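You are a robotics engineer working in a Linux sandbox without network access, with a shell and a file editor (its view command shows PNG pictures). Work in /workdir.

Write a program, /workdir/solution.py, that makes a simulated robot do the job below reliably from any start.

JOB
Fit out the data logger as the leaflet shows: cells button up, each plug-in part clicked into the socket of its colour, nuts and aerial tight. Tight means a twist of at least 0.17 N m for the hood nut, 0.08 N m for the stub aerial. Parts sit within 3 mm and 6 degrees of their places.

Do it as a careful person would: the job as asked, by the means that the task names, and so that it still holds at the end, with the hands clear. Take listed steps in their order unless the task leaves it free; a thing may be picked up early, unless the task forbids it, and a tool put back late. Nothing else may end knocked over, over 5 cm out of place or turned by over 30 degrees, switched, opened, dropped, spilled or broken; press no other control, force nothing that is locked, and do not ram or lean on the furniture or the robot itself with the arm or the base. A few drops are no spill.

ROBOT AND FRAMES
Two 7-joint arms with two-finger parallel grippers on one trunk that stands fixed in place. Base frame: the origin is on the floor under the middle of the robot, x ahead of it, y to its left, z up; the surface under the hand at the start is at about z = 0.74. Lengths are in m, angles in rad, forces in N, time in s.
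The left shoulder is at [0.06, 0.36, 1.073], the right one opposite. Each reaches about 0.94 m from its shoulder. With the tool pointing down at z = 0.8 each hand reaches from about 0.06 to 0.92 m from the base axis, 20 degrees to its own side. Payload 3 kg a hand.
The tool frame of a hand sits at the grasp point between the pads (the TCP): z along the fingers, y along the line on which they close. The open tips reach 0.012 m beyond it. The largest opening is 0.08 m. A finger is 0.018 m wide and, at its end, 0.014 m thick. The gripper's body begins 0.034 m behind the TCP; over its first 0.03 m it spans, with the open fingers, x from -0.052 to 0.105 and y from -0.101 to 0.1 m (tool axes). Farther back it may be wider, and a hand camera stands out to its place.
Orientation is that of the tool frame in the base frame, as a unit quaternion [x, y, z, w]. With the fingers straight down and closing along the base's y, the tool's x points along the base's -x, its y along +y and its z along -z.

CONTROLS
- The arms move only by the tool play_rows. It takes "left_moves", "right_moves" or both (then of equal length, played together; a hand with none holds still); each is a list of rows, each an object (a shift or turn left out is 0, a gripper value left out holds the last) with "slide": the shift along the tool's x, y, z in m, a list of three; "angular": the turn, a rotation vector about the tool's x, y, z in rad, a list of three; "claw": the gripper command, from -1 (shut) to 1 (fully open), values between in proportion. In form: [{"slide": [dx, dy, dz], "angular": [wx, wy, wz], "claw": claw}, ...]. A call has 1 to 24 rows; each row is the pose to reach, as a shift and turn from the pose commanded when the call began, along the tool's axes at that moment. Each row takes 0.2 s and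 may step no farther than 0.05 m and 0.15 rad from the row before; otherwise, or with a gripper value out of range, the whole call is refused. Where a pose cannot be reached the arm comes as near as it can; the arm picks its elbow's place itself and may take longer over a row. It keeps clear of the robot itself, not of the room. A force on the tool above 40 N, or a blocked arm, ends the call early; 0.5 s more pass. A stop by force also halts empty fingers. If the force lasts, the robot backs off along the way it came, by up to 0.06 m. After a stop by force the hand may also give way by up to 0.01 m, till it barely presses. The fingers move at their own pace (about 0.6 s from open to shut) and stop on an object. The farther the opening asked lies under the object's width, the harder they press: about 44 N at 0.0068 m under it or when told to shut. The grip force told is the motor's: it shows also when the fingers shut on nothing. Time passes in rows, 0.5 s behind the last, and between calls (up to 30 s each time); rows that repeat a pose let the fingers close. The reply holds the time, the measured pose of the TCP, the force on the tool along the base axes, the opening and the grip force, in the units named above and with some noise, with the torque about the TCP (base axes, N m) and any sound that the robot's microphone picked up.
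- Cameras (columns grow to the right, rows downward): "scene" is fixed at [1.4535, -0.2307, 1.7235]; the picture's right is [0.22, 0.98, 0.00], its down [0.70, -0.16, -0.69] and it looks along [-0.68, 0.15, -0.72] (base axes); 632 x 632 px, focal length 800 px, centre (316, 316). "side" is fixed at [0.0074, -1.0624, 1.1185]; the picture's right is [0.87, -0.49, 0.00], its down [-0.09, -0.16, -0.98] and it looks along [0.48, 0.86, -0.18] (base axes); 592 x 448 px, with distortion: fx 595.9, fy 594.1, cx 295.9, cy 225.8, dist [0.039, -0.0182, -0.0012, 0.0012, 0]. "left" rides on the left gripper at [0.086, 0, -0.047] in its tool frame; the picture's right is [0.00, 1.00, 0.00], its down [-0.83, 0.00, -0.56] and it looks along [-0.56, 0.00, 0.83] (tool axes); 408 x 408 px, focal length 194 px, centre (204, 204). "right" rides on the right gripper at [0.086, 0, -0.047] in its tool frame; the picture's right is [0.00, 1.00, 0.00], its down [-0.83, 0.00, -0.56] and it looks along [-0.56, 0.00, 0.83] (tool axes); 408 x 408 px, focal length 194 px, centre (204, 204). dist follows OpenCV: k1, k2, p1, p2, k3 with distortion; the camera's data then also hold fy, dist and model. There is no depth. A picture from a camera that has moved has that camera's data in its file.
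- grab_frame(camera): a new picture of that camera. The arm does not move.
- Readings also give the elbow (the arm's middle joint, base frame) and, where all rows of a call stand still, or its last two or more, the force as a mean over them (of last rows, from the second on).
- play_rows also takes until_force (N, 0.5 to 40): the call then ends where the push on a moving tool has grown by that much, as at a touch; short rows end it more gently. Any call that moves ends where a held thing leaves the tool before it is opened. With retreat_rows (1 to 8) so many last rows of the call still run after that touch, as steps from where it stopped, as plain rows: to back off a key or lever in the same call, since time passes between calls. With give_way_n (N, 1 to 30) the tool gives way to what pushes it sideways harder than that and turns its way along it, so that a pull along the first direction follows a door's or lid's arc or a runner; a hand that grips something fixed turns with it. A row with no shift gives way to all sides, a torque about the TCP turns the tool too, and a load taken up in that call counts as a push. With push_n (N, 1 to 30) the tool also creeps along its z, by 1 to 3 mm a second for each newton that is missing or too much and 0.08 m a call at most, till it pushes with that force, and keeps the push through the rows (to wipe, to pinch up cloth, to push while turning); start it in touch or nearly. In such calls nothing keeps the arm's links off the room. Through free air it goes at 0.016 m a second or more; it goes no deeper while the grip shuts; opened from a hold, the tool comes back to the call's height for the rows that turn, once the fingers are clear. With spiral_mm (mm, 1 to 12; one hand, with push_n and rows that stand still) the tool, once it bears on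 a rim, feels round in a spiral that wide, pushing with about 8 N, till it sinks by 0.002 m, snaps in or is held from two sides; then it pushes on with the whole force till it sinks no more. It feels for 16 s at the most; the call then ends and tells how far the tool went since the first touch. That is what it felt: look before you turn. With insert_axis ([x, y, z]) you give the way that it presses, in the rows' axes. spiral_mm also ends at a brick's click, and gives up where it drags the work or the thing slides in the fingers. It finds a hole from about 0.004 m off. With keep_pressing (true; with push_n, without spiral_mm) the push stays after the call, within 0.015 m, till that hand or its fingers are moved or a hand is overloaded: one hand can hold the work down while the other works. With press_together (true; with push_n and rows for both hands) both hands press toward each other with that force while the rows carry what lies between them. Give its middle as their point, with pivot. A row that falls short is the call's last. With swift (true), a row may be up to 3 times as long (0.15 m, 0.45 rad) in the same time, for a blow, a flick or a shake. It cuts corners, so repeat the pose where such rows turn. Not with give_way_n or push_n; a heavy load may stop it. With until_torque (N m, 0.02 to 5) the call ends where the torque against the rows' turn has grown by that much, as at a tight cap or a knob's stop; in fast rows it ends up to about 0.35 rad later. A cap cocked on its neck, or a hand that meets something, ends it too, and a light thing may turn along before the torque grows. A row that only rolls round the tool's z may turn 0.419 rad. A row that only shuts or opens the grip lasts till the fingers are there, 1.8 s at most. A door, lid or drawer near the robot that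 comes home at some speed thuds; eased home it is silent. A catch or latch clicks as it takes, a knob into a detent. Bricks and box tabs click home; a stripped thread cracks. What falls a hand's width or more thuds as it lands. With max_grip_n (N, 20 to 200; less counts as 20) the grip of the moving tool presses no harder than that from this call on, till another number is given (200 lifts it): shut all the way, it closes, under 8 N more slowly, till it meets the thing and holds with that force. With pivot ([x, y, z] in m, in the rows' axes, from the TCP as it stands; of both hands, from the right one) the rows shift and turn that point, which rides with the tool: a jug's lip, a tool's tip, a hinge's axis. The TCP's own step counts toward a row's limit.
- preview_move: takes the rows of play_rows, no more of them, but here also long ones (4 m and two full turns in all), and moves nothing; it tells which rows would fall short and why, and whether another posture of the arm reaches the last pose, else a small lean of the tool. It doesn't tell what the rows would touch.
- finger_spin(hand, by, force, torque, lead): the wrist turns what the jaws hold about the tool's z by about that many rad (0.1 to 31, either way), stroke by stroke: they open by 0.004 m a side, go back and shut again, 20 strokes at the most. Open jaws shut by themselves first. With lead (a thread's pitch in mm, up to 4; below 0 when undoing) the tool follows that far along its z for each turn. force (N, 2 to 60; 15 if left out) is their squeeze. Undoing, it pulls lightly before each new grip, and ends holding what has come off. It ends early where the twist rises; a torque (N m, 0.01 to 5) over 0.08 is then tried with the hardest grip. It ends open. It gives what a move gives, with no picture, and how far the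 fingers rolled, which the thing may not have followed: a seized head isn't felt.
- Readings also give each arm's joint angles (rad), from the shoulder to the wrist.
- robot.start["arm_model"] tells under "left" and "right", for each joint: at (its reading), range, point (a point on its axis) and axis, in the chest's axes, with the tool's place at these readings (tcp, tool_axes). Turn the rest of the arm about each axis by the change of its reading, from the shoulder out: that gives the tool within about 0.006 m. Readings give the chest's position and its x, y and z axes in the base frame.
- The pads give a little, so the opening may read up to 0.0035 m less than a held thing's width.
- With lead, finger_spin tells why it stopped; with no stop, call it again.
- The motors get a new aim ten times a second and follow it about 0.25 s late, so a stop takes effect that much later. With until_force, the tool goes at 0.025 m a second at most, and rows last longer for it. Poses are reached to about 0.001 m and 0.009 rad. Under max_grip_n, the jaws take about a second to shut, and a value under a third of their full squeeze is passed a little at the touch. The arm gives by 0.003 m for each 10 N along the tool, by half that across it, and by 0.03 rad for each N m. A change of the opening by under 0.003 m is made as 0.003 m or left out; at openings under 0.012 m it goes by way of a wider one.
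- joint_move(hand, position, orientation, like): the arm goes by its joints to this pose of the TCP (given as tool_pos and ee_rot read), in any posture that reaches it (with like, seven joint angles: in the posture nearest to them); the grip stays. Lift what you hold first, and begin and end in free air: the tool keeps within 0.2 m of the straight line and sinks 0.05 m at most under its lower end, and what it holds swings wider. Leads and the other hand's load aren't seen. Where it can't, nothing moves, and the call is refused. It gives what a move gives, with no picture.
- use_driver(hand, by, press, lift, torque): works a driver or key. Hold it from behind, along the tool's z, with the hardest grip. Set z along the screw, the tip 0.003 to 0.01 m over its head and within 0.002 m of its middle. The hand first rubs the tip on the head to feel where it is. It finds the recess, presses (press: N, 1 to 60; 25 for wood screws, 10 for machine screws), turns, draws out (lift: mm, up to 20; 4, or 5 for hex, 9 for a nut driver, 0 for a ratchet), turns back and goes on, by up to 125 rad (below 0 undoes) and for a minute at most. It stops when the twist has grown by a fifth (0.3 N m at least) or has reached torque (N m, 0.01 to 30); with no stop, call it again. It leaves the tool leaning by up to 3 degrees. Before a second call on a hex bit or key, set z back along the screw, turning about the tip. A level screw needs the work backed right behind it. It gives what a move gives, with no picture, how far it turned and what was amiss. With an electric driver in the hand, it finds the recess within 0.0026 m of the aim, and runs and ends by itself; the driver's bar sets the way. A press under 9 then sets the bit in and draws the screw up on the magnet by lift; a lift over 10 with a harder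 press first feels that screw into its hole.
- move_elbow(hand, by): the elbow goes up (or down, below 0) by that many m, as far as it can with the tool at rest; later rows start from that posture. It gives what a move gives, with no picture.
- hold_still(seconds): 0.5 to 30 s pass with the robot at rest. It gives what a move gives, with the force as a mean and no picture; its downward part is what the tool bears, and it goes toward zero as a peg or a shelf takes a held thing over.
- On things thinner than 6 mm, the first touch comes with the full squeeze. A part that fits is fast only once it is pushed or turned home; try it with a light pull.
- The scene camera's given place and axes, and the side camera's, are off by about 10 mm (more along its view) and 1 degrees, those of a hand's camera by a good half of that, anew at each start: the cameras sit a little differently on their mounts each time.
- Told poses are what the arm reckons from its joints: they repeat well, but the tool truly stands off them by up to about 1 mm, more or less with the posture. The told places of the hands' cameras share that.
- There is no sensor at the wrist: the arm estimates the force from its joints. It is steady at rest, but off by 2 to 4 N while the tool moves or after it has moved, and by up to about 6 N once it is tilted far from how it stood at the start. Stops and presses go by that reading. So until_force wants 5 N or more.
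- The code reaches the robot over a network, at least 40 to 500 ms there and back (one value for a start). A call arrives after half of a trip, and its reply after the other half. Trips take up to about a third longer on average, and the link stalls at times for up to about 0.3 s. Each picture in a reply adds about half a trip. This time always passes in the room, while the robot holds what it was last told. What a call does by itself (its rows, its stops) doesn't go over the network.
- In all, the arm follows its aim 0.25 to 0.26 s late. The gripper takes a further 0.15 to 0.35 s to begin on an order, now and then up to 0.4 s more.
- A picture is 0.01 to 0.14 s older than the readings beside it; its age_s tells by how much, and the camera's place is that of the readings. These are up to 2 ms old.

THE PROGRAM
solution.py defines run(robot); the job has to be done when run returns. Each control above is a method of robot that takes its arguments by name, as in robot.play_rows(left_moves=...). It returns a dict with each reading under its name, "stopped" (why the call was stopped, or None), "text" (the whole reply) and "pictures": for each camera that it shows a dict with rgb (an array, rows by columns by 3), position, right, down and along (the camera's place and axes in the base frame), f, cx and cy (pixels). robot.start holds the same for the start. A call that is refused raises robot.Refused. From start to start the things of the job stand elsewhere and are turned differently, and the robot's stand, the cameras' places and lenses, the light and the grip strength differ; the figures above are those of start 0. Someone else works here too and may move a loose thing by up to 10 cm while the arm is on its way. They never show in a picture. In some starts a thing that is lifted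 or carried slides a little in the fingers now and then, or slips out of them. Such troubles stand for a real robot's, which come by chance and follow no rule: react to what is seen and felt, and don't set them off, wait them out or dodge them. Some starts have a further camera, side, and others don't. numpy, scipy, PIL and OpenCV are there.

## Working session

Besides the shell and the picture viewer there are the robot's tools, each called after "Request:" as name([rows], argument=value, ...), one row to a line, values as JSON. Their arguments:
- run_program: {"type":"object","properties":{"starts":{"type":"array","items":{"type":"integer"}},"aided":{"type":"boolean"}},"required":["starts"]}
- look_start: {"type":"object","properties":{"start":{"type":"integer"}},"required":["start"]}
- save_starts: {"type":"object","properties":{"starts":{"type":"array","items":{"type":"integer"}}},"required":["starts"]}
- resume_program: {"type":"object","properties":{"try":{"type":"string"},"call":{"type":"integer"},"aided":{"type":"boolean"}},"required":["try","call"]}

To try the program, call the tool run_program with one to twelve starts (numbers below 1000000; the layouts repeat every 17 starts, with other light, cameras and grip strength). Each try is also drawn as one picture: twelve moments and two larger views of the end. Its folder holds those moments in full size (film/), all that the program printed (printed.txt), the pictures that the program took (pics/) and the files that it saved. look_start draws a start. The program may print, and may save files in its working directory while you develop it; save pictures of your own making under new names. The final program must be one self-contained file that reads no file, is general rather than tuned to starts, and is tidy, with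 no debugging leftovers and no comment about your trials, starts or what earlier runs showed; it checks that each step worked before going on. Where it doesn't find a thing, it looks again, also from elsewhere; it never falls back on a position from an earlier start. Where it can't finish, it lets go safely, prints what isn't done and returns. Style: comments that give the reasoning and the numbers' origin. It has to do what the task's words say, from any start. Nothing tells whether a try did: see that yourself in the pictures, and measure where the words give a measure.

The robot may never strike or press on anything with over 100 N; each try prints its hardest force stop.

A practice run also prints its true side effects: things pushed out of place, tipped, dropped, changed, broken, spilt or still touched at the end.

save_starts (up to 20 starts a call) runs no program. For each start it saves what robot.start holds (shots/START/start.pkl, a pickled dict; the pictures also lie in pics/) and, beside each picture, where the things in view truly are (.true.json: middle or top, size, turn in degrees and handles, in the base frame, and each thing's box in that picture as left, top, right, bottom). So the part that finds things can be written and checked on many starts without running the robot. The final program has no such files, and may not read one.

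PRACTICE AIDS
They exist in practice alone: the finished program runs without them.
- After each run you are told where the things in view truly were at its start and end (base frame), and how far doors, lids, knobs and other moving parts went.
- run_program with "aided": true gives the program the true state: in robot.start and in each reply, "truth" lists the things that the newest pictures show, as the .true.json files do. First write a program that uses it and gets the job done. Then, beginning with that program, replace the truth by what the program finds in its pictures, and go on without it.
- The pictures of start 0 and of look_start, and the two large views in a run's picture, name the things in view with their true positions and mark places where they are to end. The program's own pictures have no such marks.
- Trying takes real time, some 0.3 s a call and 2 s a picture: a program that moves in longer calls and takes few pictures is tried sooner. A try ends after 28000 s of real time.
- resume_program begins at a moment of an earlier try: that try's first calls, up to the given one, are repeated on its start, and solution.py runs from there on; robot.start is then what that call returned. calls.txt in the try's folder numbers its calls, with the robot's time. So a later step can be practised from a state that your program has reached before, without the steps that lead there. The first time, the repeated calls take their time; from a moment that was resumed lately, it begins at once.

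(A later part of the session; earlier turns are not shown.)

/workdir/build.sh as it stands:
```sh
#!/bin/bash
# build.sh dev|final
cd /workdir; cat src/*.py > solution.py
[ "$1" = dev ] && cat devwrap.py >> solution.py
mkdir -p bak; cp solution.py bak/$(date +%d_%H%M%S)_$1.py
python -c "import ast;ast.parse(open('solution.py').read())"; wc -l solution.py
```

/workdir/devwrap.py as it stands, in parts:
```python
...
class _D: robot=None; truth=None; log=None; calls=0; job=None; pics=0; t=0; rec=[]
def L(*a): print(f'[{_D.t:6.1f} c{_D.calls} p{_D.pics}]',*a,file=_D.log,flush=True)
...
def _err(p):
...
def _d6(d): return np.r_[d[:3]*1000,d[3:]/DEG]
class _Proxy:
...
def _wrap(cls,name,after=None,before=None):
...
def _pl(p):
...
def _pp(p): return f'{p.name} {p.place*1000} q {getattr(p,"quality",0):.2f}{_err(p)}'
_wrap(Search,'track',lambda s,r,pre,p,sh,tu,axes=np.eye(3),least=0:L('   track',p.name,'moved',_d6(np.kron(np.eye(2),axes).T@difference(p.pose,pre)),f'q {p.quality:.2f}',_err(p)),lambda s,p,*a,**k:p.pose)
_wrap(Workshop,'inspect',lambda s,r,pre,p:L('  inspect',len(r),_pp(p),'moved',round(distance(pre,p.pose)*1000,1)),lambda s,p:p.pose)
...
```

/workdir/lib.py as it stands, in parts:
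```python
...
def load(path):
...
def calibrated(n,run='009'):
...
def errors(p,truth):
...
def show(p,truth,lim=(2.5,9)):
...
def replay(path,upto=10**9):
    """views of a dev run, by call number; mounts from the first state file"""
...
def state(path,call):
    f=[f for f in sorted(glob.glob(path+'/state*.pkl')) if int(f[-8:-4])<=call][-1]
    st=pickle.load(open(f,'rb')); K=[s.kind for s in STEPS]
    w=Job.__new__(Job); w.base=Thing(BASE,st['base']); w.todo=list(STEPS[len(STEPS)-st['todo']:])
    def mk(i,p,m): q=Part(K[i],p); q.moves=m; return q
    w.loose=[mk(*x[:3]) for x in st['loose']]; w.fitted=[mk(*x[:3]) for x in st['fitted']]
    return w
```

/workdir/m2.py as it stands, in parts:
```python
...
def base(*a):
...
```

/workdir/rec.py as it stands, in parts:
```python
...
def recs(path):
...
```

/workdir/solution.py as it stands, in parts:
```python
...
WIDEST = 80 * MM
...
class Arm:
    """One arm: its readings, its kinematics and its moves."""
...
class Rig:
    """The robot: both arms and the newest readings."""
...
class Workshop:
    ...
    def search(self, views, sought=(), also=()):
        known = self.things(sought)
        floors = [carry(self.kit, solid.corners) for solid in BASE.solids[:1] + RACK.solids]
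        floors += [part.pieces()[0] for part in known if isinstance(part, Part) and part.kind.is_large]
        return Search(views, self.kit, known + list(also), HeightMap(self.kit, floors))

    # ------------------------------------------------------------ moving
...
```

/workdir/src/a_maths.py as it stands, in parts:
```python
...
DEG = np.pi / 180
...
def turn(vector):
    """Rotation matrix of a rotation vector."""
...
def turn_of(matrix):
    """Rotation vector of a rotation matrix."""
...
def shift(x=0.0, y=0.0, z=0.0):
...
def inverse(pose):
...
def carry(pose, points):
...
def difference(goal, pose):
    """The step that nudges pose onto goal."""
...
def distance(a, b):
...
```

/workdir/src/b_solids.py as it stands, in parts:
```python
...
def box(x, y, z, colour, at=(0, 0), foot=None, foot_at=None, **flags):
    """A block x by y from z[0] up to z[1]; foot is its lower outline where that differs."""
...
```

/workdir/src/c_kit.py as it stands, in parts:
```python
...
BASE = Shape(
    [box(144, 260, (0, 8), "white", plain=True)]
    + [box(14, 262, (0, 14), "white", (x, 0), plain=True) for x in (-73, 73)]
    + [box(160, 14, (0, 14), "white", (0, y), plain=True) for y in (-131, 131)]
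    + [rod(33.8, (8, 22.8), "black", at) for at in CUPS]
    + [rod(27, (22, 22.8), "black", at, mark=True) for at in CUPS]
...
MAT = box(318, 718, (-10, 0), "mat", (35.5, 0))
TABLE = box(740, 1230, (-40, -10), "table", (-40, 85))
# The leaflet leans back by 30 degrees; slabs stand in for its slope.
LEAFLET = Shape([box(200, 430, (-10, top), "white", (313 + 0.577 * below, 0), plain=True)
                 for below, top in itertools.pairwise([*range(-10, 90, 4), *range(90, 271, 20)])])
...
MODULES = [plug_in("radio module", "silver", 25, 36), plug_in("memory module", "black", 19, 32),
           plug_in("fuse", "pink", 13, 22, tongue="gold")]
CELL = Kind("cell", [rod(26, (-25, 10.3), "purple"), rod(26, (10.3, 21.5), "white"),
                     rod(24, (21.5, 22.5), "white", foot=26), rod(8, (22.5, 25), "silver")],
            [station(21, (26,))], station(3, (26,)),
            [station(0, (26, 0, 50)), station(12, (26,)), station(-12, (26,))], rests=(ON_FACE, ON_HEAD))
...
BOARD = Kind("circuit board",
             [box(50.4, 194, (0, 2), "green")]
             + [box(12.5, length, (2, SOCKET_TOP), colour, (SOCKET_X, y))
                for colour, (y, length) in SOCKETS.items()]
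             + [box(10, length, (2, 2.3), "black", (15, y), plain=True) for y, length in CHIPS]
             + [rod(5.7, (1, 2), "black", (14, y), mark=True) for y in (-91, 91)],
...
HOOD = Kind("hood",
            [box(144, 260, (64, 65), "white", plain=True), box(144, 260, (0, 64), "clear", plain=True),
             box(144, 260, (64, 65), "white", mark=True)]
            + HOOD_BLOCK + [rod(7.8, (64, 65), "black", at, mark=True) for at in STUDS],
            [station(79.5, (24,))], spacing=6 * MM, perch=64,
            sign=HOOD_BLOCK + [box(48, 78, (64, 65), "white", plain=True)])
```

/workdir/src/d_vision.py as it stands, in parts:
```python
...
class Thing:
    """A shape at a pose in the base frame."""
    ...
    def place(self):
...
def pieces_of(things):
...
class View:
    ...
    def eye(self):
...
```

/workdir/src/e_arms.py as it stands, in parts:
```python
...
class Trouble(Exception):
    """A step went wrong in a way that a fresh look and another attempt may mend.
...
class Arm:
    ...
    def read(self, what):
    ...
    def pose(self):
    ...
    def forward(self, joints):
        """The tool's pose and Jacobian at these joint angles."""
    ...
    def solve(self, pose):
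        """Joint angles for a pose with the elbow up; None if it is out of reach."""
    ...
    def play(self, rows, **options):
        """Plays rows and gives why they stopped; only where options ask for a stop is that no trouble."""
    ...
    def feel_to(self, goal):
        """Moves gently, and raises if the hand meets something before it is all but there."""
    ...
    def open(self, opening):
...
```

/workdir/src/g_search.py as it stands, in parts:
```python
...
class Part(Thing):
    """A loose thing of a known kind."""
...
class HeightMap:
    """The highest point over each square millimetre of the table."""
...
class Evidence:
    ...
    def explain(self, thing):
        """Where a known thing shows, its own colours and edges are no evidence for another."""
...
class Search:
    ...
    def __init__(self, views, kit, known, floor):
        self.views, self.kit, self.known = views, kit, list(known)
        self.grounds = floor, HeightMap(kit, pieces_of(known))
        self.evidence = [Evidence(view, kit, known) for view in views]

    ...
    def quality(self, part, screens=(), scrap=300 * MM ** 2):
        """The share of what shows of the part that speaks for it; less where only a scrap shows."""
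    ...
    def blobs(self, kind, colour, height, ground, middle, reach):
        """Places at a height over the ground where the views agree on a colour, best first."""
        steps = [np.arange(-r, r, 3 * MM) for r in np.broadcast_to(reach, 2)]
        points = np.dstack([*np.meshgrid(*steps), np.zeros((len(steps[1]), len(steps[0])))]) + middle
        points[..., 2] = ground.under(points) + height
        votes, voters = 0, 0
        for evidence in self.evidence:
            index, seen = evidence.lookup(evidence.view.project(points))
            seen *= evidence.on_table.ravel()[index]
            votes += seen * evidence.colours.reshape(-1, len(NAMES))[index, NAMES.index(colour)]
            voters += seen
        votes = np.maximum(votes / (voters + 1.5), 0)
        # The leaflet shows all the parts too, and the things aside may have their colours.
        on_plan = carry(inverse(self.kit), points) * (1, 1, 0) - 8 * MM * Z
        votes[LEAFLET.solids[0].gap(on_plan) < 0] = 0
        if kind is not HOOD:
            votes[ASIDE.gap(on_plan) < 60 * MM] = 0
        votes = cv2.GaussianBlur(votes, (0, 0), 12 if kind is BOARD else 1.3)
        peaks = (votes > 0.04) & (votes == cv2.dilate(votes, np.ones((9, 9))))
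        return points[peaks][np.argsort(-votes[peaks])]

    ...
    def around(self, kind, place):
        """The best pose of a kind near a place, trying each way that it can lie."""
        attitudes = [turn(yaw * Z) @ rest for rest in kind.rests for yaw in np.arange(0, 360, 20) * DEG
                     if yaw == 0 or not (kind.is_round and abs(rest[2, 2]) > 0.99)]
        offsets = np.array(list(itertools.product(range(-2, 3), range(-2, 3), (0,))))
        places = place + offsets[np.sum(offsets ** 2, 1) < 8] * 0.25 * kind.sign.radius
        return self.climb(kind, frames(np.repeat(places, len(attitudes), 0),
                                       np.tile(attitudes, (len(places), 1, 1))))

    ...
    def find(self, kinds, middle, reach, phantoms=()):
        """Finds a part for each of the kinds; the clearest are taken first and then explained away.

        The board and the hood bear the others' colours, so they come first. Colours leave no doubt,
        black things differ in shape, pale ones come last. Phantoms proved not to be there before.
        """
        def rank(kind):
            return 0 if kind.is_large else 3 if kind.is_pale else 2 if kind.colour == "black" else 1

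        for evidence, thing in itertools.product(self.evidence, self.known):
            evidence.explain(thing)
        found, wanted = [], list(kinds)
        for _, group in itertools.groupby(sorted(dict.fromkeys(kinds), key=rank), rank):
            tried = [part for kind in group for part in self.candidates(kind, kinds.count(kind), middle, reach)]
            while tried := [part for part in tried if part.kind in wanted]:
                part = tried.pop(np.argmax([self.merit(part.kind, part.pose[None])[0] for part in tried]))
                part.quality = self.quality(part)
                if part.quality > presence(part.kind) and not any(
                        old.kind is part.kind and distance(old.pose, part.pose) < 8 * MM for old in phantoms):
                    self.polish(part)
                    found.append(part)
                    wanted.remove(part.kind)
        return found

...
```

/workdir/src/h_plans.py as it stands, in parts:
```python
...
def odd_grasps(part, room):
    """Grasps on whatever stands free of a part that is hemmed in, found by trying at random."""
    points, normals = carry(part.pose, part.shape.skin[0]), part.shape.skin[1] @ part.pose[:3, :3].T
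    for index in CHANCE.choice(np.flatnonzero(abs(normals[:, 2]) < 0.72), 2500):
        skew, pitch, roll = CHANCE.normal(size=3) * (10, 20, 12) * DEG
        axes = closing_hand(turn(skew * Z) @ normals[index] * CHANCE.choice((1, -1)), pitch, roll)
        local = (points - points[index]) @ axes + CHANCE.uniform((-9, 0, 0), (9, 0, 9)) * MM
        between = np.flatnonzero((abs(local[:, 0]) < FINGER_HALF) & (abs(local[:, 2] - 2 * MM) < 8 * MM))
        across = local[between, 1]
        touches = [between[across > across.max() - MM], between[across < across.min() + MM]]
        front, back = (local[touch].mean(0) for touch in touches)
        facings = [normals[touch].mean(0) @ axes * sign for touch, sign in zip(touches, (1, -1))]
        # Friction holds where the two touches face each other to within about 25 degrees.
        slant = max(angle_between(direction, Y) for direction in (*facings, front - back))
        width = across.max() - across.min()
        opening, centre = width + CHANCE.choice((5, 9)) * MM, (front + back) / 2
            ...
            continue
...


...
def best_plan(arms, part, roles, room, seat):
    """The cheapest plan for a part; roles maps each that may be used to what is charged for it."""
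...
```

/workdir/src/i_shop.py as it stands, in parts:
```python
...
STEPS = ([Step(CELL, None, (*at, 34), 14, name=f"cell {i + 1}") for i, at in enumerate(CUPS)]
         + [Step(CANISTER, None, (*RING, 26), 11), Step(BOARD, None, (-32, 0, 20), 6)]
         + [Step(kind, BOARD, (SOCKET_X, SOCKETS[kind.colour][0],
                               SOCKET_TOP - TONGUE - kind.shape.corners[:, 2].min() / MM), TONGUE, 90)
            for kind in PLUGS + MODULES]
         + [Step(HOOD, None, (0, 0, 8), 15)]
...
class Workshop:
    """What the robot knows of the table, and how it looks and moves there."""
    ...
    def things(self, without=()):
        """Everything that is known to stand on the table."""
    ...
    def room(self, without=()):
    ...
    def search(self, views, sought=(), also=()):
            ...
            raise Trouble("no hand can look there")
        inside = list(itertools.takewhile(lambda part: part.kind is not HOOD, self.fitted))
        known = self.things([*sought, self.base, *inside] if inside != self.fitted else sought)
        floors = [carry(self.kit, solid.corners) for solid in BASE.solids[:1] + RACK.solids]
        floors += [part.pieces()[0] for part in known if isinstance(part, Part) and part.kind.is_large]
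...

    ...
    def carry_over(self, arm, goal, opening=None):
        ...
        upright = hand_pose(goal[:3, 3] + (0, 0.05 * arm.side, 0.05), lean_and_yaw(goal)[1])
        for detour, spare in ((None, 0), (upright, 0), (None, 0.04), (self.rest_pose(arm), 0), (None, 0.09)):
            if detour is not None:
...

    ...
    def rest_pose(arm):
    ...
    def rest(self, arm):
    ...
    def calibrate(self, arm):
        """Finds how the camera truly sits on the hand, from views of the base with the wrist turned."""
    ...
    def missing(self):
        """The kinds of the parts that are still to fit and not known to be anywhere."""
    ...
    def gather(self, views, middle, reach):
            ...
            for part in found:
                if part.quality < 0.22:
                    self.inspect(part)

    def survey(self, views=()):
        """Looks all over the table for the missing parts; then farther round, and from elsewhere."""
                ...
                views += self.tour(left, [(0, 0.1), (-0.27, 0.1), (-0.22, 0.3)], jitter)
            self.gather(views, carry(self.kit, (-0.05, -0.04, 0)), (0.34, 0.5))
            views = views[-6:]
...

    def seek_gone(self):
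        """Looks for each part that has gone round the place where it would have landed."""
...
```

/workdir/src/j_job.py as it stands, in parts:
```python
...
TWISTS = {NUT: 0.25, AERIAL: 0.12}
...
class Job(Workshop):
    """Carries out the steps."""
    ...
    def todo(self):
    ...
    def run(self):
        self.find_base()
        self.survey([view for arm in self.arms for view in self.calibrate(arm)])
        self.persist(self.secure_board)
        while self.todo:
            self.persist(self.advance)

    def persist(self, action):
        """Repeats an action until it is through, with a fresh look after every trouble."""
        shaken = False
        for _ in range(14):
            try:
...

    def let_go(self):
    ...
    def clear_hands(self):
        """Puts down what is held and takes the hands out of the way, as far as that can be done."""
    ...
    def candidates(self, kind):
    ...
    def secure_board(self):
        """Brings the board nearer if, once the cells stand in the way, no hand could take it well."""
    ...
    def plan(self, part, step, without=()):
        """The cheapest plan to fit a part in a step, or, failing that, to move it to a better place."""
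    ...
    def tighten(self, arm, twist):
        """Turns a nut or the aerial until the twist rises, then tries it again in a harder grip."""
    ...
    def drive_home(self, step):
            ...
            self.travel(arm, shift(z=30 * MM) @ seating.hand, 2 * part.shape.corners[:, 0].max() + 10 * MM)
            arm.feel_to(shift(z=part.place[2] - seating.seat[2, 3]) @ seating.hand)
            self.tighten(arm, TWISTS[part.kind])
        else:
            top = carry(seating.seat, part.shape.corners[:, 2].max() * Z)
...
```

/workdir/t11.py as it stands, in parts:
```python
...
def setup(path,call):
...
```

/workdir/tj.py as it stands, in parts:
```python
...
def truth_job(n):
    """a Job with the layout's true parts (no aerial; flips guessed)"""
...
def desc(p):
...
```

```bash
cd /workdir && python - <<'E'
def sub(f,a,b,n=1):
    s=open(f).read(); assert s.count(a)>=1,(f,a); assert n==0 or s.count(a)==n,(f,a,s.count(a)); open(f,'w').write(s.replace(a,b))
f='src/i_shop.py'
sub(f,'''        inside = list(itertools.takewhile(lambda part: part.kind is not HOOD, self.fitted))
        known = self.things([*sought, self.base, *inside] if inside != self.fitted else sought)
''','''        known = self.things(sought)
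        for index, part in enumerate(self.fitted):
            if part.kind is HOOD and part in known:   # what it covers explains nothing in a picture
                known = self.things([*sought, self.base, *self.fitted[:index]])
''')
sub(f,'((None, 0), (upright, 0), (None, 0.04), (self.rest_pose(arm), 0), (None, 0.09))','((None, 0), (upright, 0), (self.rest_pose(arm), 0), (None, 0.04), (None, 0.09))')
f='src/j_job.py'
sub(f,'''        self.survey([view for arm in self.arms for view in self.calibrate(arm)])
''','''        views = [view for arm in self.arms for view in self.calibrate(arm)]
        with suppress(Trouble):   # what is missed now is looked for again
            self.survey(views)
''')
sub(f,'''            arm.feel_to(shift(z=part.place[2] - seating.seat[2, 3]) @ seating.hand)
            self.tighten(arm, TWISTS[part.kind])
''','''            arm.feel_to(seating.hand)
            self.tighten(arm, TWISTS[part.kind])
            seating.felt_home = True
''')
sub(f,'''        self.persist(self.secure_board)
''','''        self.persist(self.secure_board)
''')
sub(f,'''        shaken = False
        for _ in range(14):''','''        shaken = bool(self.missing())
        for _ in range(14):''')
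sub(f,'''        shaken = bool(self.missing())
''','''        shaken = False
''')
sub(f,'''        with suppress(Trouble):   # what is missed now is looked for again
            self.survey(views)
''','''        self.persist(partial(self.take_stock, views))
''')
sub(f,'''    def persist(self, action):''','''    def take_stock(self, views):
        """A part that doesn't show yet is looked for again when its turn comes."""
        self.survey(views)
        return True

    def persist(self, action):''')
# devwrap
f='devwrap.py'
s=open(f).read()
a=s.index("_wrap(Search,'track'")
s=s[:a]+'''_wrap(Search,'track',lambda s,r,pre,p,sh,tu,axes=np.eye(3):L('   track',p.name,'moved',_d6(np.kron(np.eye(2),axes).T@difference(p.pose,pre)),f'q {p.quality:.2f}',_err(p)),lambda s,p,*a,**k:p.pose)
_wrap(Workshop,'inspect',lambda s,r,pre,p:L('  inspect',len(r),_pp(p),'moved',round(distance(pre,p.pose)*1000,1)),lambda s,p:p.pose)
_wrap(Workshop,'survey',lambda s,r,pre,*a:pre and L('  survey missing',[k.name for k in s.missing()]),lambda s,*a:s.missing())
_wrap(Search,'find',lambda s,r,pre,k,m,reach,ph=None:ph is not None and [L('  found',len(r),'of',len(k),'in',len(s.views),'views')]+[L('     ' if len(k)>5 else '  +',_pp(p)) for p in r])
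_wrap(Workshop,'calibrate',lambda s,r,pre,a:L('  calibrate',a.name,len(r),difference(a.mount,a.told_mount)*1000,s.base.place*1000))
_wrap(Job,'pick',None,lambda s,a,g,v:L('  pick',_pl(_D.plans.get(id(g)))))
_D.plans={}
_wrap(Job,'plan',lambda s,r,pre,*a:_D.plans.__setitem__(id(r.grasp),r))
_wrap(Job,'hand_over',lambda s,r,pre,*a:L('  handed over w',r.width))
_wrap(Job,'park',lambda s,r,pre,a:L('  parked',_pp(s.loose[-1])))
_wrap(Arm,'push',lambda a,r,pre,g,f:L('  push: before',pre,'after',(a.pose-g)[:3,3]*1000,'click' if a.rig.clicks>_D.clicks else ''),lambda a,g,f:(a.pose-g)[:3,3]*1000)
_wrap(Job,'insert',lambda s,r,pre,a,st,g:L('  inserted',r,(a.pose-g)[:3,3]*1000),lambda s,a,st,g:setattr(_D,'clicks',s.rig.clicks))
_wrap(Job,'confirm',lambda s,r,pre,st:L('  FITTED',st.name))
for _n in('fit','tighten','fetch','drive_home'): _wrap(Job,_n)
for _n in('travel','seek_gone'): _wrap(Workshop,_n)
_KINDS=[s.kind for s in STEPS]; _D.clicks=0
def _snap(j):
    L('STEP',j.todo[0].name,f'cpu {_time.process_time():.0f}'); _D.job=j
    if j.seating: return
    st=dict(base=j.base.pose,loose=[(_KINDS.index(p.kind),p.pose,p.moves) for p in j.loose],fitted=[(_KINDS.index(p.kind),p.pose,0) for p in j.fitted],
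            arms=[{k:v for k,v in a.__dict__.items() if k not in('rig','held')} for a in j.arms],calls=_D.calls,reading={k:v for k,v in j.rig.reading.items() if k!='pictures'})
    pickle.dump(st,open(f'state{_D.calls:04}.pkl','wb'))
_wrap(Job,'advance',None,_snap)
def _restore(robot,st):
    j=Job.__new__(Job); j.rig=Rig.__new__(Rig); j.rig.robot=robot; j.rig.reading=st['reading']; j.arms=j.rig.arms=[Arm.__new__(Arm) for _ in range(2)]
    for a,d in zip(j.arms,st['arms']): a.__dict__.update(d); a.rig=j.rig; a.held=None
    j.base=Thing(BASE,st['base']); j.doubted=j.seating=None; j.gone=[]; j.phantoms=[]; j.rig.clicks=0
    def mk(i,p,m): q=Part(_KINDS[i],p); q.moves=m; return q
    j.loose=[mk(*x) for x in st['loose']]; j.fitted=[mk(*x) for x in st['fitted']]
    return j
# development: a step that fails four times is skipped, so that one try shows more
def _persist(self,action):
    bad=0; shaken=False
    for _ in range(14):
        try:
            if shaken: self.let_go(); self.seek_gone(); self.survey(); shaken=False
            if action(): return
        except Trouble as trouble:
            if not getattr(trouble,'seen',0): L('TROUBLE',trouble)
            self.gone+=[trouble.gone] if trouble.gone else []
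            bad+=1; shaken=True; _D.bad+='left the fingers' not in str(trouble)
            if bad==4 or _D.bad>9 or 'to be seen' in str(trouble): break
    L('SKIPPED',self.todo[0].name); print('SKIPPED',self.todo[0].name)
    if _D.bad>9 or self.todo[0].kind in (BOARD,HOOD) or action!=self.advance: raise Trouble('dev stop')
    self.let_go(); self.gone.clear()
    k=self.todo[0].kind
    if self.seating: self.seating=None
    elif k not in self.missing():
        p=[p for p in self.loose if p.kind is k][0]; self.loose.remove(p); self.fitted.append(p)
    else: self.fitted.append(Part(k,shift(2,2,0)))
_D.bad=0
Job.persist=_persist
# development: lets go of a carried part on purpose, to practise the recovery. drops.json: {start: {step name: share of the last swing}}
_D.drops={}; _D.aiming=False
_aim=Job.aim
def _aim2(self,arm,step):
    _D.aiming=step.name
    try: return _aim(self,arm,step)
    finally: _D.aiming=None
Job.aim=_aim2
_swing=Arm.swing_to
def _swing2(self,goal):
    if self.held and _D.aiming in _D.drops:
        t=_D.drops.pop(_D.aiming); q=self.solve(self.pose)
        q=self.read('joint angles') if q is None else q
        _swing(self,self.forward(q+t*(self.solve(goal)-q))[0]); L('  TEST DROP',self.held.name,self.pose[:3,3]*1000)
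        self.rig.robot.play_rows(**{self.name+'_moves':[{'claw':min(1,2*(self.width+0.008)/WIDEST-1)},{},{}]})
        self.play([{'claw':-1}])
    _swing(self,goal)
Arm.swing_to=_swing2
_run=run
def run(robot):
    import json,re
    _D.log=open('log.txt','w'); _D.recf=open('rec.pkl','wb')
    pickle.dump({k:v for k,v in robot.start.items()},_D.recf)
    n=re.findall(r'start(\\d+)',os.getcwd())[-1]
    if os.path.exists('/workdir/drops.json'): _D.drops=json.load(open('/workdir/drops.json')).get(n,{})
    robot=_Proxy(robot)
    try:
        if robot.start.get('time_s',1)>0:
            st=pickle.load(open('/workdir/resume.pkl','rb')); _D.calls=st['calls']; j=_restore(robot,st)
            j.rig.call('hold_still',seconds=0.5)
            if os.path.exists('/workdir/hook.py'): exec(open('/workdir/hook.py').read(),dict(globals(),j=j))
            else:
                try:
                    while j.todo: j.persist(j.advance)
                except Trouble as e: print('gave up',e)
                j.clear_hands()
        else: _run(robot)
    except BaseException:
        L(traceback.format_exc()); print('CRASH',traceback.format_exc()[-300:])
    L('END',f'cpu {_time.process_time():.0f}')
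'''
open(f,'w').write(s)
f='lib.py'
sub(f,"w.todo=list(STEPS[len(STEPS)-st['todo']:])","w.gone=[]; w.phantoms=[]; w.seating=w.doubted=None")
E
cat > t17.py <<'E'
from tj import *
from t11 import setup
for n in (12,14):
    J=truth_job(n); b=J.candidates(BOARD)[0]; t0=time.time()
    J.fetch=lambda p,s=None:print('fetch',desc(J.plan(p,s)))
    print(n,J.secure_board(),round(time.time()-t0,1))
for path,call,kind in (('runs/015_start2',744,MODULES[1]),('runs/015_start13',256,CELL)):
    w=setup(path,call)
    import re
    print([l.strip()[:150] for l in open(path+'/log.txt') if abs(int((re.search(r' c(\d+) ',l) or [0,0])[1])-call)<25 and ('inspect' in l or 'TROUBLE' in l or 'STEP' in l)])
    for p in w.loose:
        if p.kind is kind:
            t0=time.time(); pl=w.plan(p,w.todo[0]); t1=time.time()
            o=best_plan(w.arms,p,{'free':0},w.room([p]),None)
            print(p.name,(carry(inverse(w.kit),p.place))*1000,desc(pl),round(t1-t0,1),'| odd',desc(o),round(time.time()-t1,1),len(list(odd_grasps(p,w.room([p])))))
E
python t17.py
```

```text
fetch l move cost 5.6/5.2 yaw -89 lean [-14.85 -10.11   0.  ] w 12/22 at [850.22  90.15 782.68]
12 False 4.5
fetch l move cost 5.6/5.2 yaw -89 lean [-14.85 -10.11   0.  ] w 12/22 at [850.22  90.15 782.68]
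14 False 2.5
['[1411.8 c734 p142] STEP memory module cpu 111', '[1426.1 c744 p145]   inspect 3 memory module [ 519.1 -236.7  749. ] q 0.36 ERR [0.1 1.3 3. ] tilt 103/90 moved 0.9', '[1426.1 c744 p145] TROUBLE in fetch : no hand can get at the memory module', '[1426.1 c744 p145] STEP memory module cpu 112', '[1439.4 c753 p148]   inspect 3 memory module [ 518.5 -237.5  745.7] q 0.43 ERR [-0.5  0.5 -0.3] tilt 90/90 moved 3.5', '[1439.4 c753 p148] TROUBLE in fetch : no hand can get at the memory module', '[1439.4 c753 p148] STEP memory module cpu 113', '[1454.2 c762 p151]   inspect 3 memory module [ 518.4 -237.4  745.8] q 0.40 ERR [-0.6  0.6 -0.2] tilt 90/90 moved 0.1', '[1454.2 c762 p151] TROUBLE in fetch : no hand can get at the memory module', '[1454.2 c762 p151] STEP fuse cpu 114']
memory module [-140.44 -327.39   -0.93] r free cost 13.5/5.4 yaw -30 lean [13.56  4.67  0.  ] w 24/33 at [ 504.44 -234.08  759.75] 1.0 | odd r free cost 4.9/4.8 yaw -22 lean [1.28 1.97 0.  ] w 33/42 at [ 510.65 -233.04  756.38] 0.6 7
['[ 399.8 c245 p59] STEP cell 4 cpu 67', '[ 418.3 c256 p62]   inspect 3 cell [759.8 -64.9 763. ] q 0.60 ERR [-0.2  1.1  0. ] tilt 90/90 moved 0.8', '[ 418.3 c256 p62] TROUBLE in fetch : no hand can get at the cell', '[ 418.3 c256 p62] STEP cell 4 cpu 67', '[ 429.9 c265 p65]   inspect 3 cell [760.  -65.  762.6] q 0.58 ERR [ 0.   1.  -0.4] tilt 90/90 moved 0.5', '[ 429.9 c265 p65] TROUBLE in fetch : no hand can get at the cell', '[ 429.9 c265 p65] STEP cell 4 cpu 68', '[ 441.7 c274 p68]   inspect 3 cell [759.8 -64.9 762.8] q 0.59 ERR [-0.2  1.1 -0.2] tilt 90/90 moved 0.3', '[ 441.7 c274 p68] TROUBLE in fetch : no hand can get at the cell', '[ 441.7 c274 p68] STEP desiccant canister cpu 69']
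cell [100.24 -54.4   12.44] r free cost 11.1/2.9 yaw 9 lean [-2.85  3.97  0.  ] w 52/61 at [759.35 -65.67 770.71] 0.8 | odd r free cost 2.6/2.4 yaw -1 lean [-1.81  2.92  0.  ] w 52/61 at [763.18 -65.89 769.92] 0.6 29
```

```bash
cd /workdir && sed -i 's/0.72), 2500)/0.72), 6000)/' src/h_plans.py && cat > t18.py <<'E'
from lib import *
import re,tr
ALL=[s.kind for s in STEPS]
for path in sys.argv[1:]:
    path='runs/'+path
    c=[int(re.search(r' c(\d+) ',l)[1]) for l in open(path+'/log.txt') if 'survey missing' in l][0]
    rig,vs=replay(path,c); w=state(path,10**4); w.loose=[]; w.fitted=[]; w.arms=rig.arms
    views=list(vs.values())[1:19]; truth=rig.robot.start['truth']
    t0=time.time(); found=w.search(views).find(ALL,carry(w.kit,(-0.05,-0.04,0)),(0.34,0.5))
    print(path,len(views),'found',len(found),round(time.time()-t0,1))
    for p in found:
        if p.kind.is_large: print('   ',p.name,round(p.quality,2),errors(p,truth))
        else: show(p,truth)
E
python t18.py 015_start0 015_start2 015_start5 & python t18.py 015_start9 015_start12 015_start13 > v/o.txt; wait; cat v/o.txt
```

```text
runs/015_start0 18 found 16 28.2
    circuit board 0.49 (np.float64(1.970904375309075), np.float64(0.13324418259764437))
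    hood 0.45 (np.float64(0.7905817097825627), np.float64(0.144946088075884))
    cell     [ 2.38 -0.19 -0.86] tilt 0/0 dyaw -48 0.46
    cell     [ 0.34 -2.93 -0.26] tilt 90/90 dyaw 1 0.36
    aerial   [ 705.41 -191.53  783.01] tilt 0 0.37
    white pl [-0.82 -0.78  2.72] tilt 31/59 dyaw -1 0.12
runs/015_start2 18 found 17 23.6
    circuit board 0.53 (np.float64(0.4475658052363877), np.float64(0.2580543779682974))
    hood 0.48 (np.float64(0.4615503472494866), np.float64(0.1936294647611649))
    aerial   [ 768.85 -198.71  758.82] tilt 96 0.34
runs/015_start5 18 found 17 23.3
    circuit board 0.52 (np.float64(0.8710576472935433), np.float64(0.22420936172136105))
    hood 0.46 (np.float64(0.6886592808388728), np.float64(0.1890998249546263))
    aerial   [ 704.4  -190.42  783.52] tilt 0 0.37
    memory m [-173.11  161.94    3.73] tilt 90/90 dyaw -87 0.26
runs/015_start9 18 found 17 31.8
    circuit board 0.53 (np.float64(0.6937038859863126), np.float64(0.27910588542560305))
    hood 0.41 (np.float64(0.6330769059293351), np.float64(0.15980607068956693))
    cell     [0.1  0.14 0.69] tilt 0/0 dyaw 75 0.26
    aerial   [ 626.34 -292.14  759.  ] tilt 96 0.42Traceback (most recent call last):
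  File "/workdir/t18.py", line 7, in <module>
    rig,vs=replay(path,c); w=state(path,10**4); w.loose=[]; w.fitted=[]; w.arms=rig.arms
           ~~~~~~^^^^^^^^
  File "/workdir/lib.py", line 78, in replay
    rig=Rig(Rb); st=pickle.load(open(sorted(glob.glob(path+'/state*.pkl'))[0],'rb'))
                                     ~~~~~~~~~~~~~~~~~~~~~~~~~~~~~~~~~~~~~^^^
IndexError: list index out of range
```

```bash
cd /workdir && for s in 0 5; do head -24 runs/015_start$s/log.txt | cut -c1-150 | sed 's/  */ /g'; done; python - <<'E'
from lib import *
for n in (0,5):
    r=recs(f'runs/015_start{n}')
    print([(t['name'],np.round(np.array(t['centre'])*1000),t['tilt']) for t in r[0]['truth'] if t['name'] in('memory module','hood nut','radio module')])
E
```

```text
[ 18.3 c14 p5] calibrate left 4 [ -8.5 5.4 6.1 -11.4 1.1 -2.2] [610.2 90.3 750. ]
[ 37.9 c27 p9] calibrate right 4 [-7.3 4.8 -2.3 2.2 4.3 -5.6] [610.7 89.5 750.2]
[ 182.3 c109 p35] survey missing []
[ 182.3 c109 p35] circuit board [759.1 90.1 760.5] tilt 0 q 0.47
[ 182.3 c109 p35] hood [644.7 355.6 750.3] tilt 0 q 0.45
[ 182.3 c109 p35] cell [637.7 -75.4 774.5] tilt 0 q 0.45
[ 182.3 c109 p35] cell [760.4 -58.2 774.1] tilt 0 q 0.45
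[ 182.3 c109 p35] cell [ 842.3 -222. 752.7] tilt 90 q 0.37
[ 182.3 c109 p35] desiccant canister [ 717.8 -266.8 768.3] tilt 0 q 0.46
[ 182.3 c109 p35] yellow plug [564.5 -91.2 755.5] tilt 90 q 0.41
[ 182.3 c109 p35] blue plug [ 519.1 -137.6 755.6] tilt 90 q 0.36
[ 182.3 c109 p35] red plug [ 503.4 -233.2 756.7] tilt 90 q 0.42
[ 182.3 c109 p35] fuse [ 422.9 -151.8 745.2] tilt 90 q 0.44
[ 182.3 c109 p35] aerial [ 705.4 -191.5 783. ] tilt 0 q 0.38
[ 182.3 c109 p35] nut [ 661.2 -165.3 759.7] tilt 0 q 0.44
[ 182.3 c109 p35] nut [ 629.4 -123.7 759.3] tilt 0 q 0.43
[ 182.3 c109 p35] memory module [ 589.1 -265. 755.9] tilt 90 q 0.44
[ 182.3 c109 p35] radio module [ 641.7 -253.3 756.2] tilt 90 q 0.36
[ 182.3 c109 p35] white plug [ 291.2 -408.5 764.1] tilt 62 q 0.21
[ 182.3 c109 p35] cell [ 819.6 -240.4 766.2] tilt 0 q 0.32
[ 182.3 c109 p35] STEP cell 1 cpu 44
[ 202.4 c118 p38] inspect 3 cell [636.5 -75. 775.1] q 0.48 ERR [ 0.5 -0. 0.1] tilt 0/0 moved 1.4
[ 202.4 c118 p38] pick cell left fit cost 0.2/0.0 yaw -67 lean 0 w 26/35 at [636.5 -75. 796.1]
[ 216.8 c125 p39] track cell moved [-0.2 0.4 -0. -0. -0. 0.8] q 0.55 ERR [0.3 0.4 0.1] tilt 0/0
[ 23.7 c15 p5] calibrate left 4 [ 7.8 -4.3 -4.4 -9.6 4.4 7.1] [610.1 89.8 750.6]
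[ 47.8 c28 p9] calibrate right 4 [ 6.3 -0.2 -8.4 2.5 -5.1 -1.9] [609.8 89.9 750. ]
[ 101.0 c60 p19] survey missing []
[ 101.0 c60 p19] circuit board [756.6 89.4 762.9] tilt 0 q 0.50
[ 101.0 c60 p19] hood [661.5 358. 750.2] tilt 0 q 0.46
[ 101.0 c60 p19] cell [ 764.3 -130.4 776.1] tilt 0 q 0.45
[ 101.0 c60 p19] cell [ 746.3 -206.2 775.9] tilt 0 q 0.38
[ 101.0 c60 p19] cell [ 853.7 -188.5 766.4] tilt 0 q 0.39
[ 101.0 c60 p19] cell [782.2 -39.4 776. ] tilt 0 q 0.43
[ 101.0 c60 p19] desiccant canister [ 704.4 -240. 768.1] tilt 0 q 0.53
[ 101.0 c60 p19] fuse [ 563. -101.8 756. ] tilt 90 q 0.49
[ 101.0 c60 p19] blue plug [ 465.7 -111.8 746.2] tilt 90 q 0.46
[ 101.0 c60 p19] yellow plug [ 506. -182.1 756.5] tilt 90 q 0.40
[ 101.0 c60 p19] red plug [ 646.5 -285.1 746.3] tilt 90 q 0.44
[ 101.0 c60 p19] aerial [ 704.4 -190.4 783.5] tilt 0 q 0.38
[ 101.0 c60 p19] nut [ 642.4 -118.3 760.5] tilt 0 q 0.52
[ 101.0 c60 p19] nut [ 639.3 -206. 760.5] tilt 0 q 0.53
[ 101.0 c60 p19] memory module [ 389.2 -251.8 745. ] tilt 90 q 0.34
[ 101.0 c60 p19] radio module [ 709.7 -101.3 756.1] tilt 90 q 0.36
[ 101.0 c60 p19] white plug [ 578.1 -181.8 756.6] tilt 90 q 0.35
[ 101.0 c60 p19] STEP cell 1 cpu 38
[ 151.0 c71 p22] inspect 3 cell [ 764.7 -129.6 775.1] q 0.53 ERR [-0.3 0.4 0.1] tilt 0/0 moved 1.4
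[ 151.0 c71 p22] pick cell right fit cost 1.0/0.0 yaw 35 lean 0 w 26/35 at [ 764.7 -129.6 796.1]
[ 159.3 c75 p23] track cell moved [-0.5 -0.3 0.3 0. -0. -0.2] q 0.49 ERR [-0.9 0.1 0.4] tilt 0/0
[('memory module', array([ 589., -264.,  756.]), 90), ('radio module', array([ 642., -252.,  756.]), 90), ('hood nut', array([ 628., -123.,  760.]), 0), ('hood nut', array([ 660., -165.,  760.]), 0)]
[('memory module', array([ 389., -252.,  746.]), 90), ('radio module', array([ 711., -101.,  756.]), 90), ('hood nut', array([ 640., -206.,  760.]), 0), ('hood nut', array([ 643., -118.,  760.]), 0)]
```

```bash
cd /workdir && python - <<'E'
def sub(f,a,b,n=1):
    s=open(f).read(); assert s.count(a)>=1,(f,a); assert n==0 or s.count(a)==n,(f,a,s.count(a)); open(f,'w').write(s.replace(a,b))
f='src/g_search.py'
sub(f,'''            seen *= evidence.on_table.ravel()[index]
''','')
sub(f,'''        for evidence, thing in itertools.product(self.evidence, self.known):
            evidence.explain(thing)
''','''        for evidence in self.evidence:
            evidence.weights *= evidence.on_table   # the room beyond the table has all colours
            for thing in self.known:
                evidence.explain(thing)
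''')
sub('src/c_kit.py','TABLE = box(740, 1230, (-40, -10), "table", (-40, 85))','TABLE = box(730, 1230, (-40, -10), "table", (-35, 75))')
sub('src/i_shop.py','(-0.05, -0.04, 0)), (0.34, 0.5))','(-0.04, -0.04, 0)), (0.33, 0.49))')
sub('src/i_shop.py','part.quality < 0.22','part.quality < 0.28')
sub('t18.py','(-0.05,-0.04,0)),(0.34,0.5)','(-0.04,-0.04,0)),(0.33,0.49)')
E
python t18.py 015_start5 015_start13 015_start0 & python t7.py 4 7 11 14 > v/o.txt; wait; cat v/o.txt
```

```text
runs/015_start5 18 found 17 34.8
    circuit board 0.53 (np.float64(0.870331273031715), np.float64(0.2256537629767318))
    hood 0.47 (np.float64(0.6886364050214706), np.float64(0.1887637695422875))
    aerial   [ 704.4  -190.43  783.49] tilt 0 0.37
runs/015_start13 18 found 17 37.1
    circuit board 0.51 (np.float64(0.6438023993428811), np.float64(0.22018852417351412))
    hood 0.46 (np.float64(0.46238535775921796), np.float64(0.06301764071239027))
    aerial   [ 678.33 -223.52  759.8 ] tilt 96 0.36
runs/015_start0 18 found 16 31.8
    circuit board 0.48 (np.float64(2.014613709070187), np.float64(0.12728622084930347))
    hood 0.44 (np.float64(0.7903439912244279), np.float64(0.14514275700065593))
    cell     [ 2.37 -0.23 -0.86] tilt 0/0 dyaw -26 0.44
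    cell     [ 0.3  -2.99 -0.21] tilt 90/90 dyaw 2 0.37
    aerial   [ 705.41 -191.52  783.01] tilt 0 0.37
    white pl [ 5.4  -3.77  0.96] tilt 91/59 dyaw -81 0.09
4 time 1.8 44.5 16
    hood [ 92.46 304.45  -0.42] -92.08875321209247 4.170437920554644 0.4123695589639171
    aerial   [ 652.22 -261.91  759.78] tilt 96 0.46
    white pl [160.83 236.64   3.64] tilt 11/0 dyaw -2 0.29
7 time 1.8 33.7 17
    circuit board [147.63   0.85  11.97] 0.11839377992945091 0.13120505193892928 0.4997744379962964
    hood [ 35.16 265.7    0.76] -89.73984749026876 0.045721266703722306 0.4792916677661104
    aerial   [ 701.37 -382.91  759.59] tilt 96 0.39
11 time 2.1 34.3 16
    hood [ 64.11 298.83   1.03] 86.79620981673874 0.055658002104840634 0.463877028456482
    cell     [-3.53 -0.28  2.68] tilt 0/0 dyaw -77 0.25
    red plug [348.65 378.91  22.17] tilt 90/90 dyaw -63 0.28
    aerial   [ 704.27 -190.5   782.91] tilt 0 0.44
    radio mo [-0.8  -0.24 -0.17] tilt 78/79 dyaw -1 0.23
14 time 1.4 25.7 17
    circuit board [146.29   0.44  12.99] 0.0837124707316473 0.17538581723035923 0.4887361735549127
    hood [ 34.82 265.01   1.4 ] 90.0322610807151 0.07157679268286872 0.479621891302221
    aerial   [ 771.89 -223.42  759.97] tilt 96 0.32
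```

```bash
cd /workdir && cat > t19.py <<'E'
from lib import *
for n in (4,11):
    kit,rig,vs=calibrated(n); truth=rig.robot.start['truth']
    sv=[v for v in vs if v.tag in('survey','hood','base')]
    W=Workshop(rig.robot); W.base=Thing(BASE,rig.kit)
    S=W.search(sv); S.find([],None,None)
    mid=carry(rig.kit,[-0.03,-0.04,0]); print([t['centre'] for t in truth if t['name']=='circuit board'],rig.kit[:3,3])
    print(S.blobs(BOARD,'green',0.008,S.grounds[0],mid,(0.32,0.47))[:3]*1000)
    for p in S.candidates(BOARD,1,mid,(0.32,0.47)): print(p.place*1000,turn_of(p.pose)/DEG,S.quality(p))
E
python t19.py
```

```text
[[0.757, 0.09, 0.768]] [0.61 0.09 0.75]
[[763.6   47.91 758.16]]
[813.79  22.82 880.08] [ 0.  0. 40.] 0.0
[[0.757, 0.09, 0.768]] [0.61 0.09 0.75]
[[761.26  50.66 758.76]]
[805.83  55.84 882.28] [-0.17 -0.07 46.6 ] 0.0011484191676404386
```

```bash
cd /workdir && python - <<'E'
def sub(f,a,b,n=1):
    s=open(f).read(); assert s.count(a)>=1,(f,a); assert n==0 or s.count(a)==n,(f,a,s.count(a)); open(f,'w').write(s.replace(a,b))
f='src/g_search.py'
sub(f,'''HeightMap(kit, pieces_of(known))
''','''HeightMap(kit, pieces_of(thing for thing in known if thing.shape is not LEAFLET))
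''')
sub(f,'''        attitudes = [turn(yaw * Z) @ rest for rest in kind.rests for yaw in np.arange(0, 360, 20) * DEG
                     if yaw == 0 or not (kind.is_round and abs(rest[2, 2]) > 0.99)]
        offsets = np.array(list(itertools.product(range(-2, 3), range(-2, 3), (0,))))
        places = place + offsets[np.sum(offsets ** 2, 1) < 8] * 0.25 * kind.sign.radius
''','''        fine = 2 if kind is BOARD else 1   # being long and narrow, it has to be met more exactly
        attitudes = [turn(yaw * Z) @ rest for rest in kind.rests for yaw in np.arange(0, 360, 20 / fine) * DEG
                     if yaw == 0 or not (kind.is_round and abs(rest[2, 2]) > 0.99)]
        steps = np.linspace(-0.5, 0.5, 4 * fine + 1)
        offsets = np.array([(x, y, 0) for x in steps for y in steps if np.hypot(x, y) < 0.6])
        places = place + offsets * kind.sign.radius
''')
E
python t19.py & python t7.py 4 11 > v/o.txt; wait; cat v/o.txt
```

```text
[[0.757, 0.09, 0.768]] [0.61 0.09 0.75]
[[763.6   47.91 758.16]]
[754.41  89.76 765.01] [-2.56 -0.08 -2.39] 0.4622296405501473
[[0.757, 0.09, 0.768]] [0.61 0.09 0.75]
[[761.26  50.66 758.76]]
[756.14  88.94 763.45] [-0.44 -0.84 -0.6 ] 0.4878550295855556
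4 time 1.8 34.1 17
    circuit board [146.43   0.25  12.76] 0.2905139179847824 0.1702600648814298 0.4622296405501473
    hood [ 92.46 304.45  -0.42] -92.08875321209247 4.170437920554644 0.4123695589639171
    aerial   [ 651.91 -261.91  759.91] tilt 96 0.46
    white pl [ 0.57 -0.58  0.18] tilt 0/0 dyaw 3 0.26
11 time 1.7 26.3 17
    circuit board [147.21  -0.57  11.89] -0.2781814548082766 0.17951686969158065 0.4750988763244101
    hood [ 64.11 298.83   1.03] -93.20376098892216 0.055761341000086055 0.47571144290983003
    aerial   [ 704.27 -190.49  782.92] tilt 0 0.44
    radio mo [-0.93 -2.16  0.34] tilt 81/79 dyaw 3 0.19
```

```bash
cd /workdir && python -m pyflakes --version 2>&1 | head -1; cat > drops.json <<'E'
{"1":{"cell 2":0.9,"blue plug":0.85,"nut 1":0.8},
 "6":{"white plug":0.8,"hood":0.5,"aerial":0.85},
 "10":{"circuit board":0.7,"memory module":0.85},
 "11":{"desiccant canister":0.8,"radio module":0.9,"hood":0.9}}
E
./build.sh dev && cat > chk.py <<'E'
# crude undefined-name and unused-name check
import ast,builtins,sys,glob,re,collections
src=''.join(open(f).read() for f in sorted(glob.glob('src/*.py'))); t=ast.parse(src)
defined=set(dir(builtins))
for n in ast.walk(t):
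    if isinstance(n,ast.Name) and isinstance(n.ctx,ast.Store): defined.add(n.id)
    elif isinstance(n,(ast.FunctionDef,ast.ClassDef)): defined.add(n.name)
    elif isinstance(n,ast.arg): defined.add(n.arg)
    elif isinstance(n,ast.alias): defined.add(n.asname or n.name)
    elif isinstance(n,ast.ExceptHandler): defined.add(n.name)
print('undefined',{n.id for n in ast.walk(t) if isinstance(n,ast.Name) and n.id not in defined})
attrs={n.attr for n in ast.walk(t) if isinstance(n,ast.Attribute) and isinstance(n.ctx,ast.Store)}|{n.name for n in ast.walk(t) if isinstance(n,ast.FunctionDef)}|defined
print('attrs?',{n.attr for n in ast.walk(t) if isinstance(n,ast.Attribute) and isinstance(n.value,ast.Name) and n.value.id in('self','arm','part','kind','step','grasp','plan','seating','giver','taker','other','room','view','job') and n.attr not in attrs})
c=collections.Counter(re.findall(r'\w+',src)); print('once',[w for w in attrs-set(dir(builtins)) if w and c[w]==1])
print('long',sum(len(l)>110 for l in src.split('\n')))
E
python chk.py
```

```text
python3.13: No module named pyflakes
2292 solution.py
undefined set()
attrs? set()
once []
long 8
```

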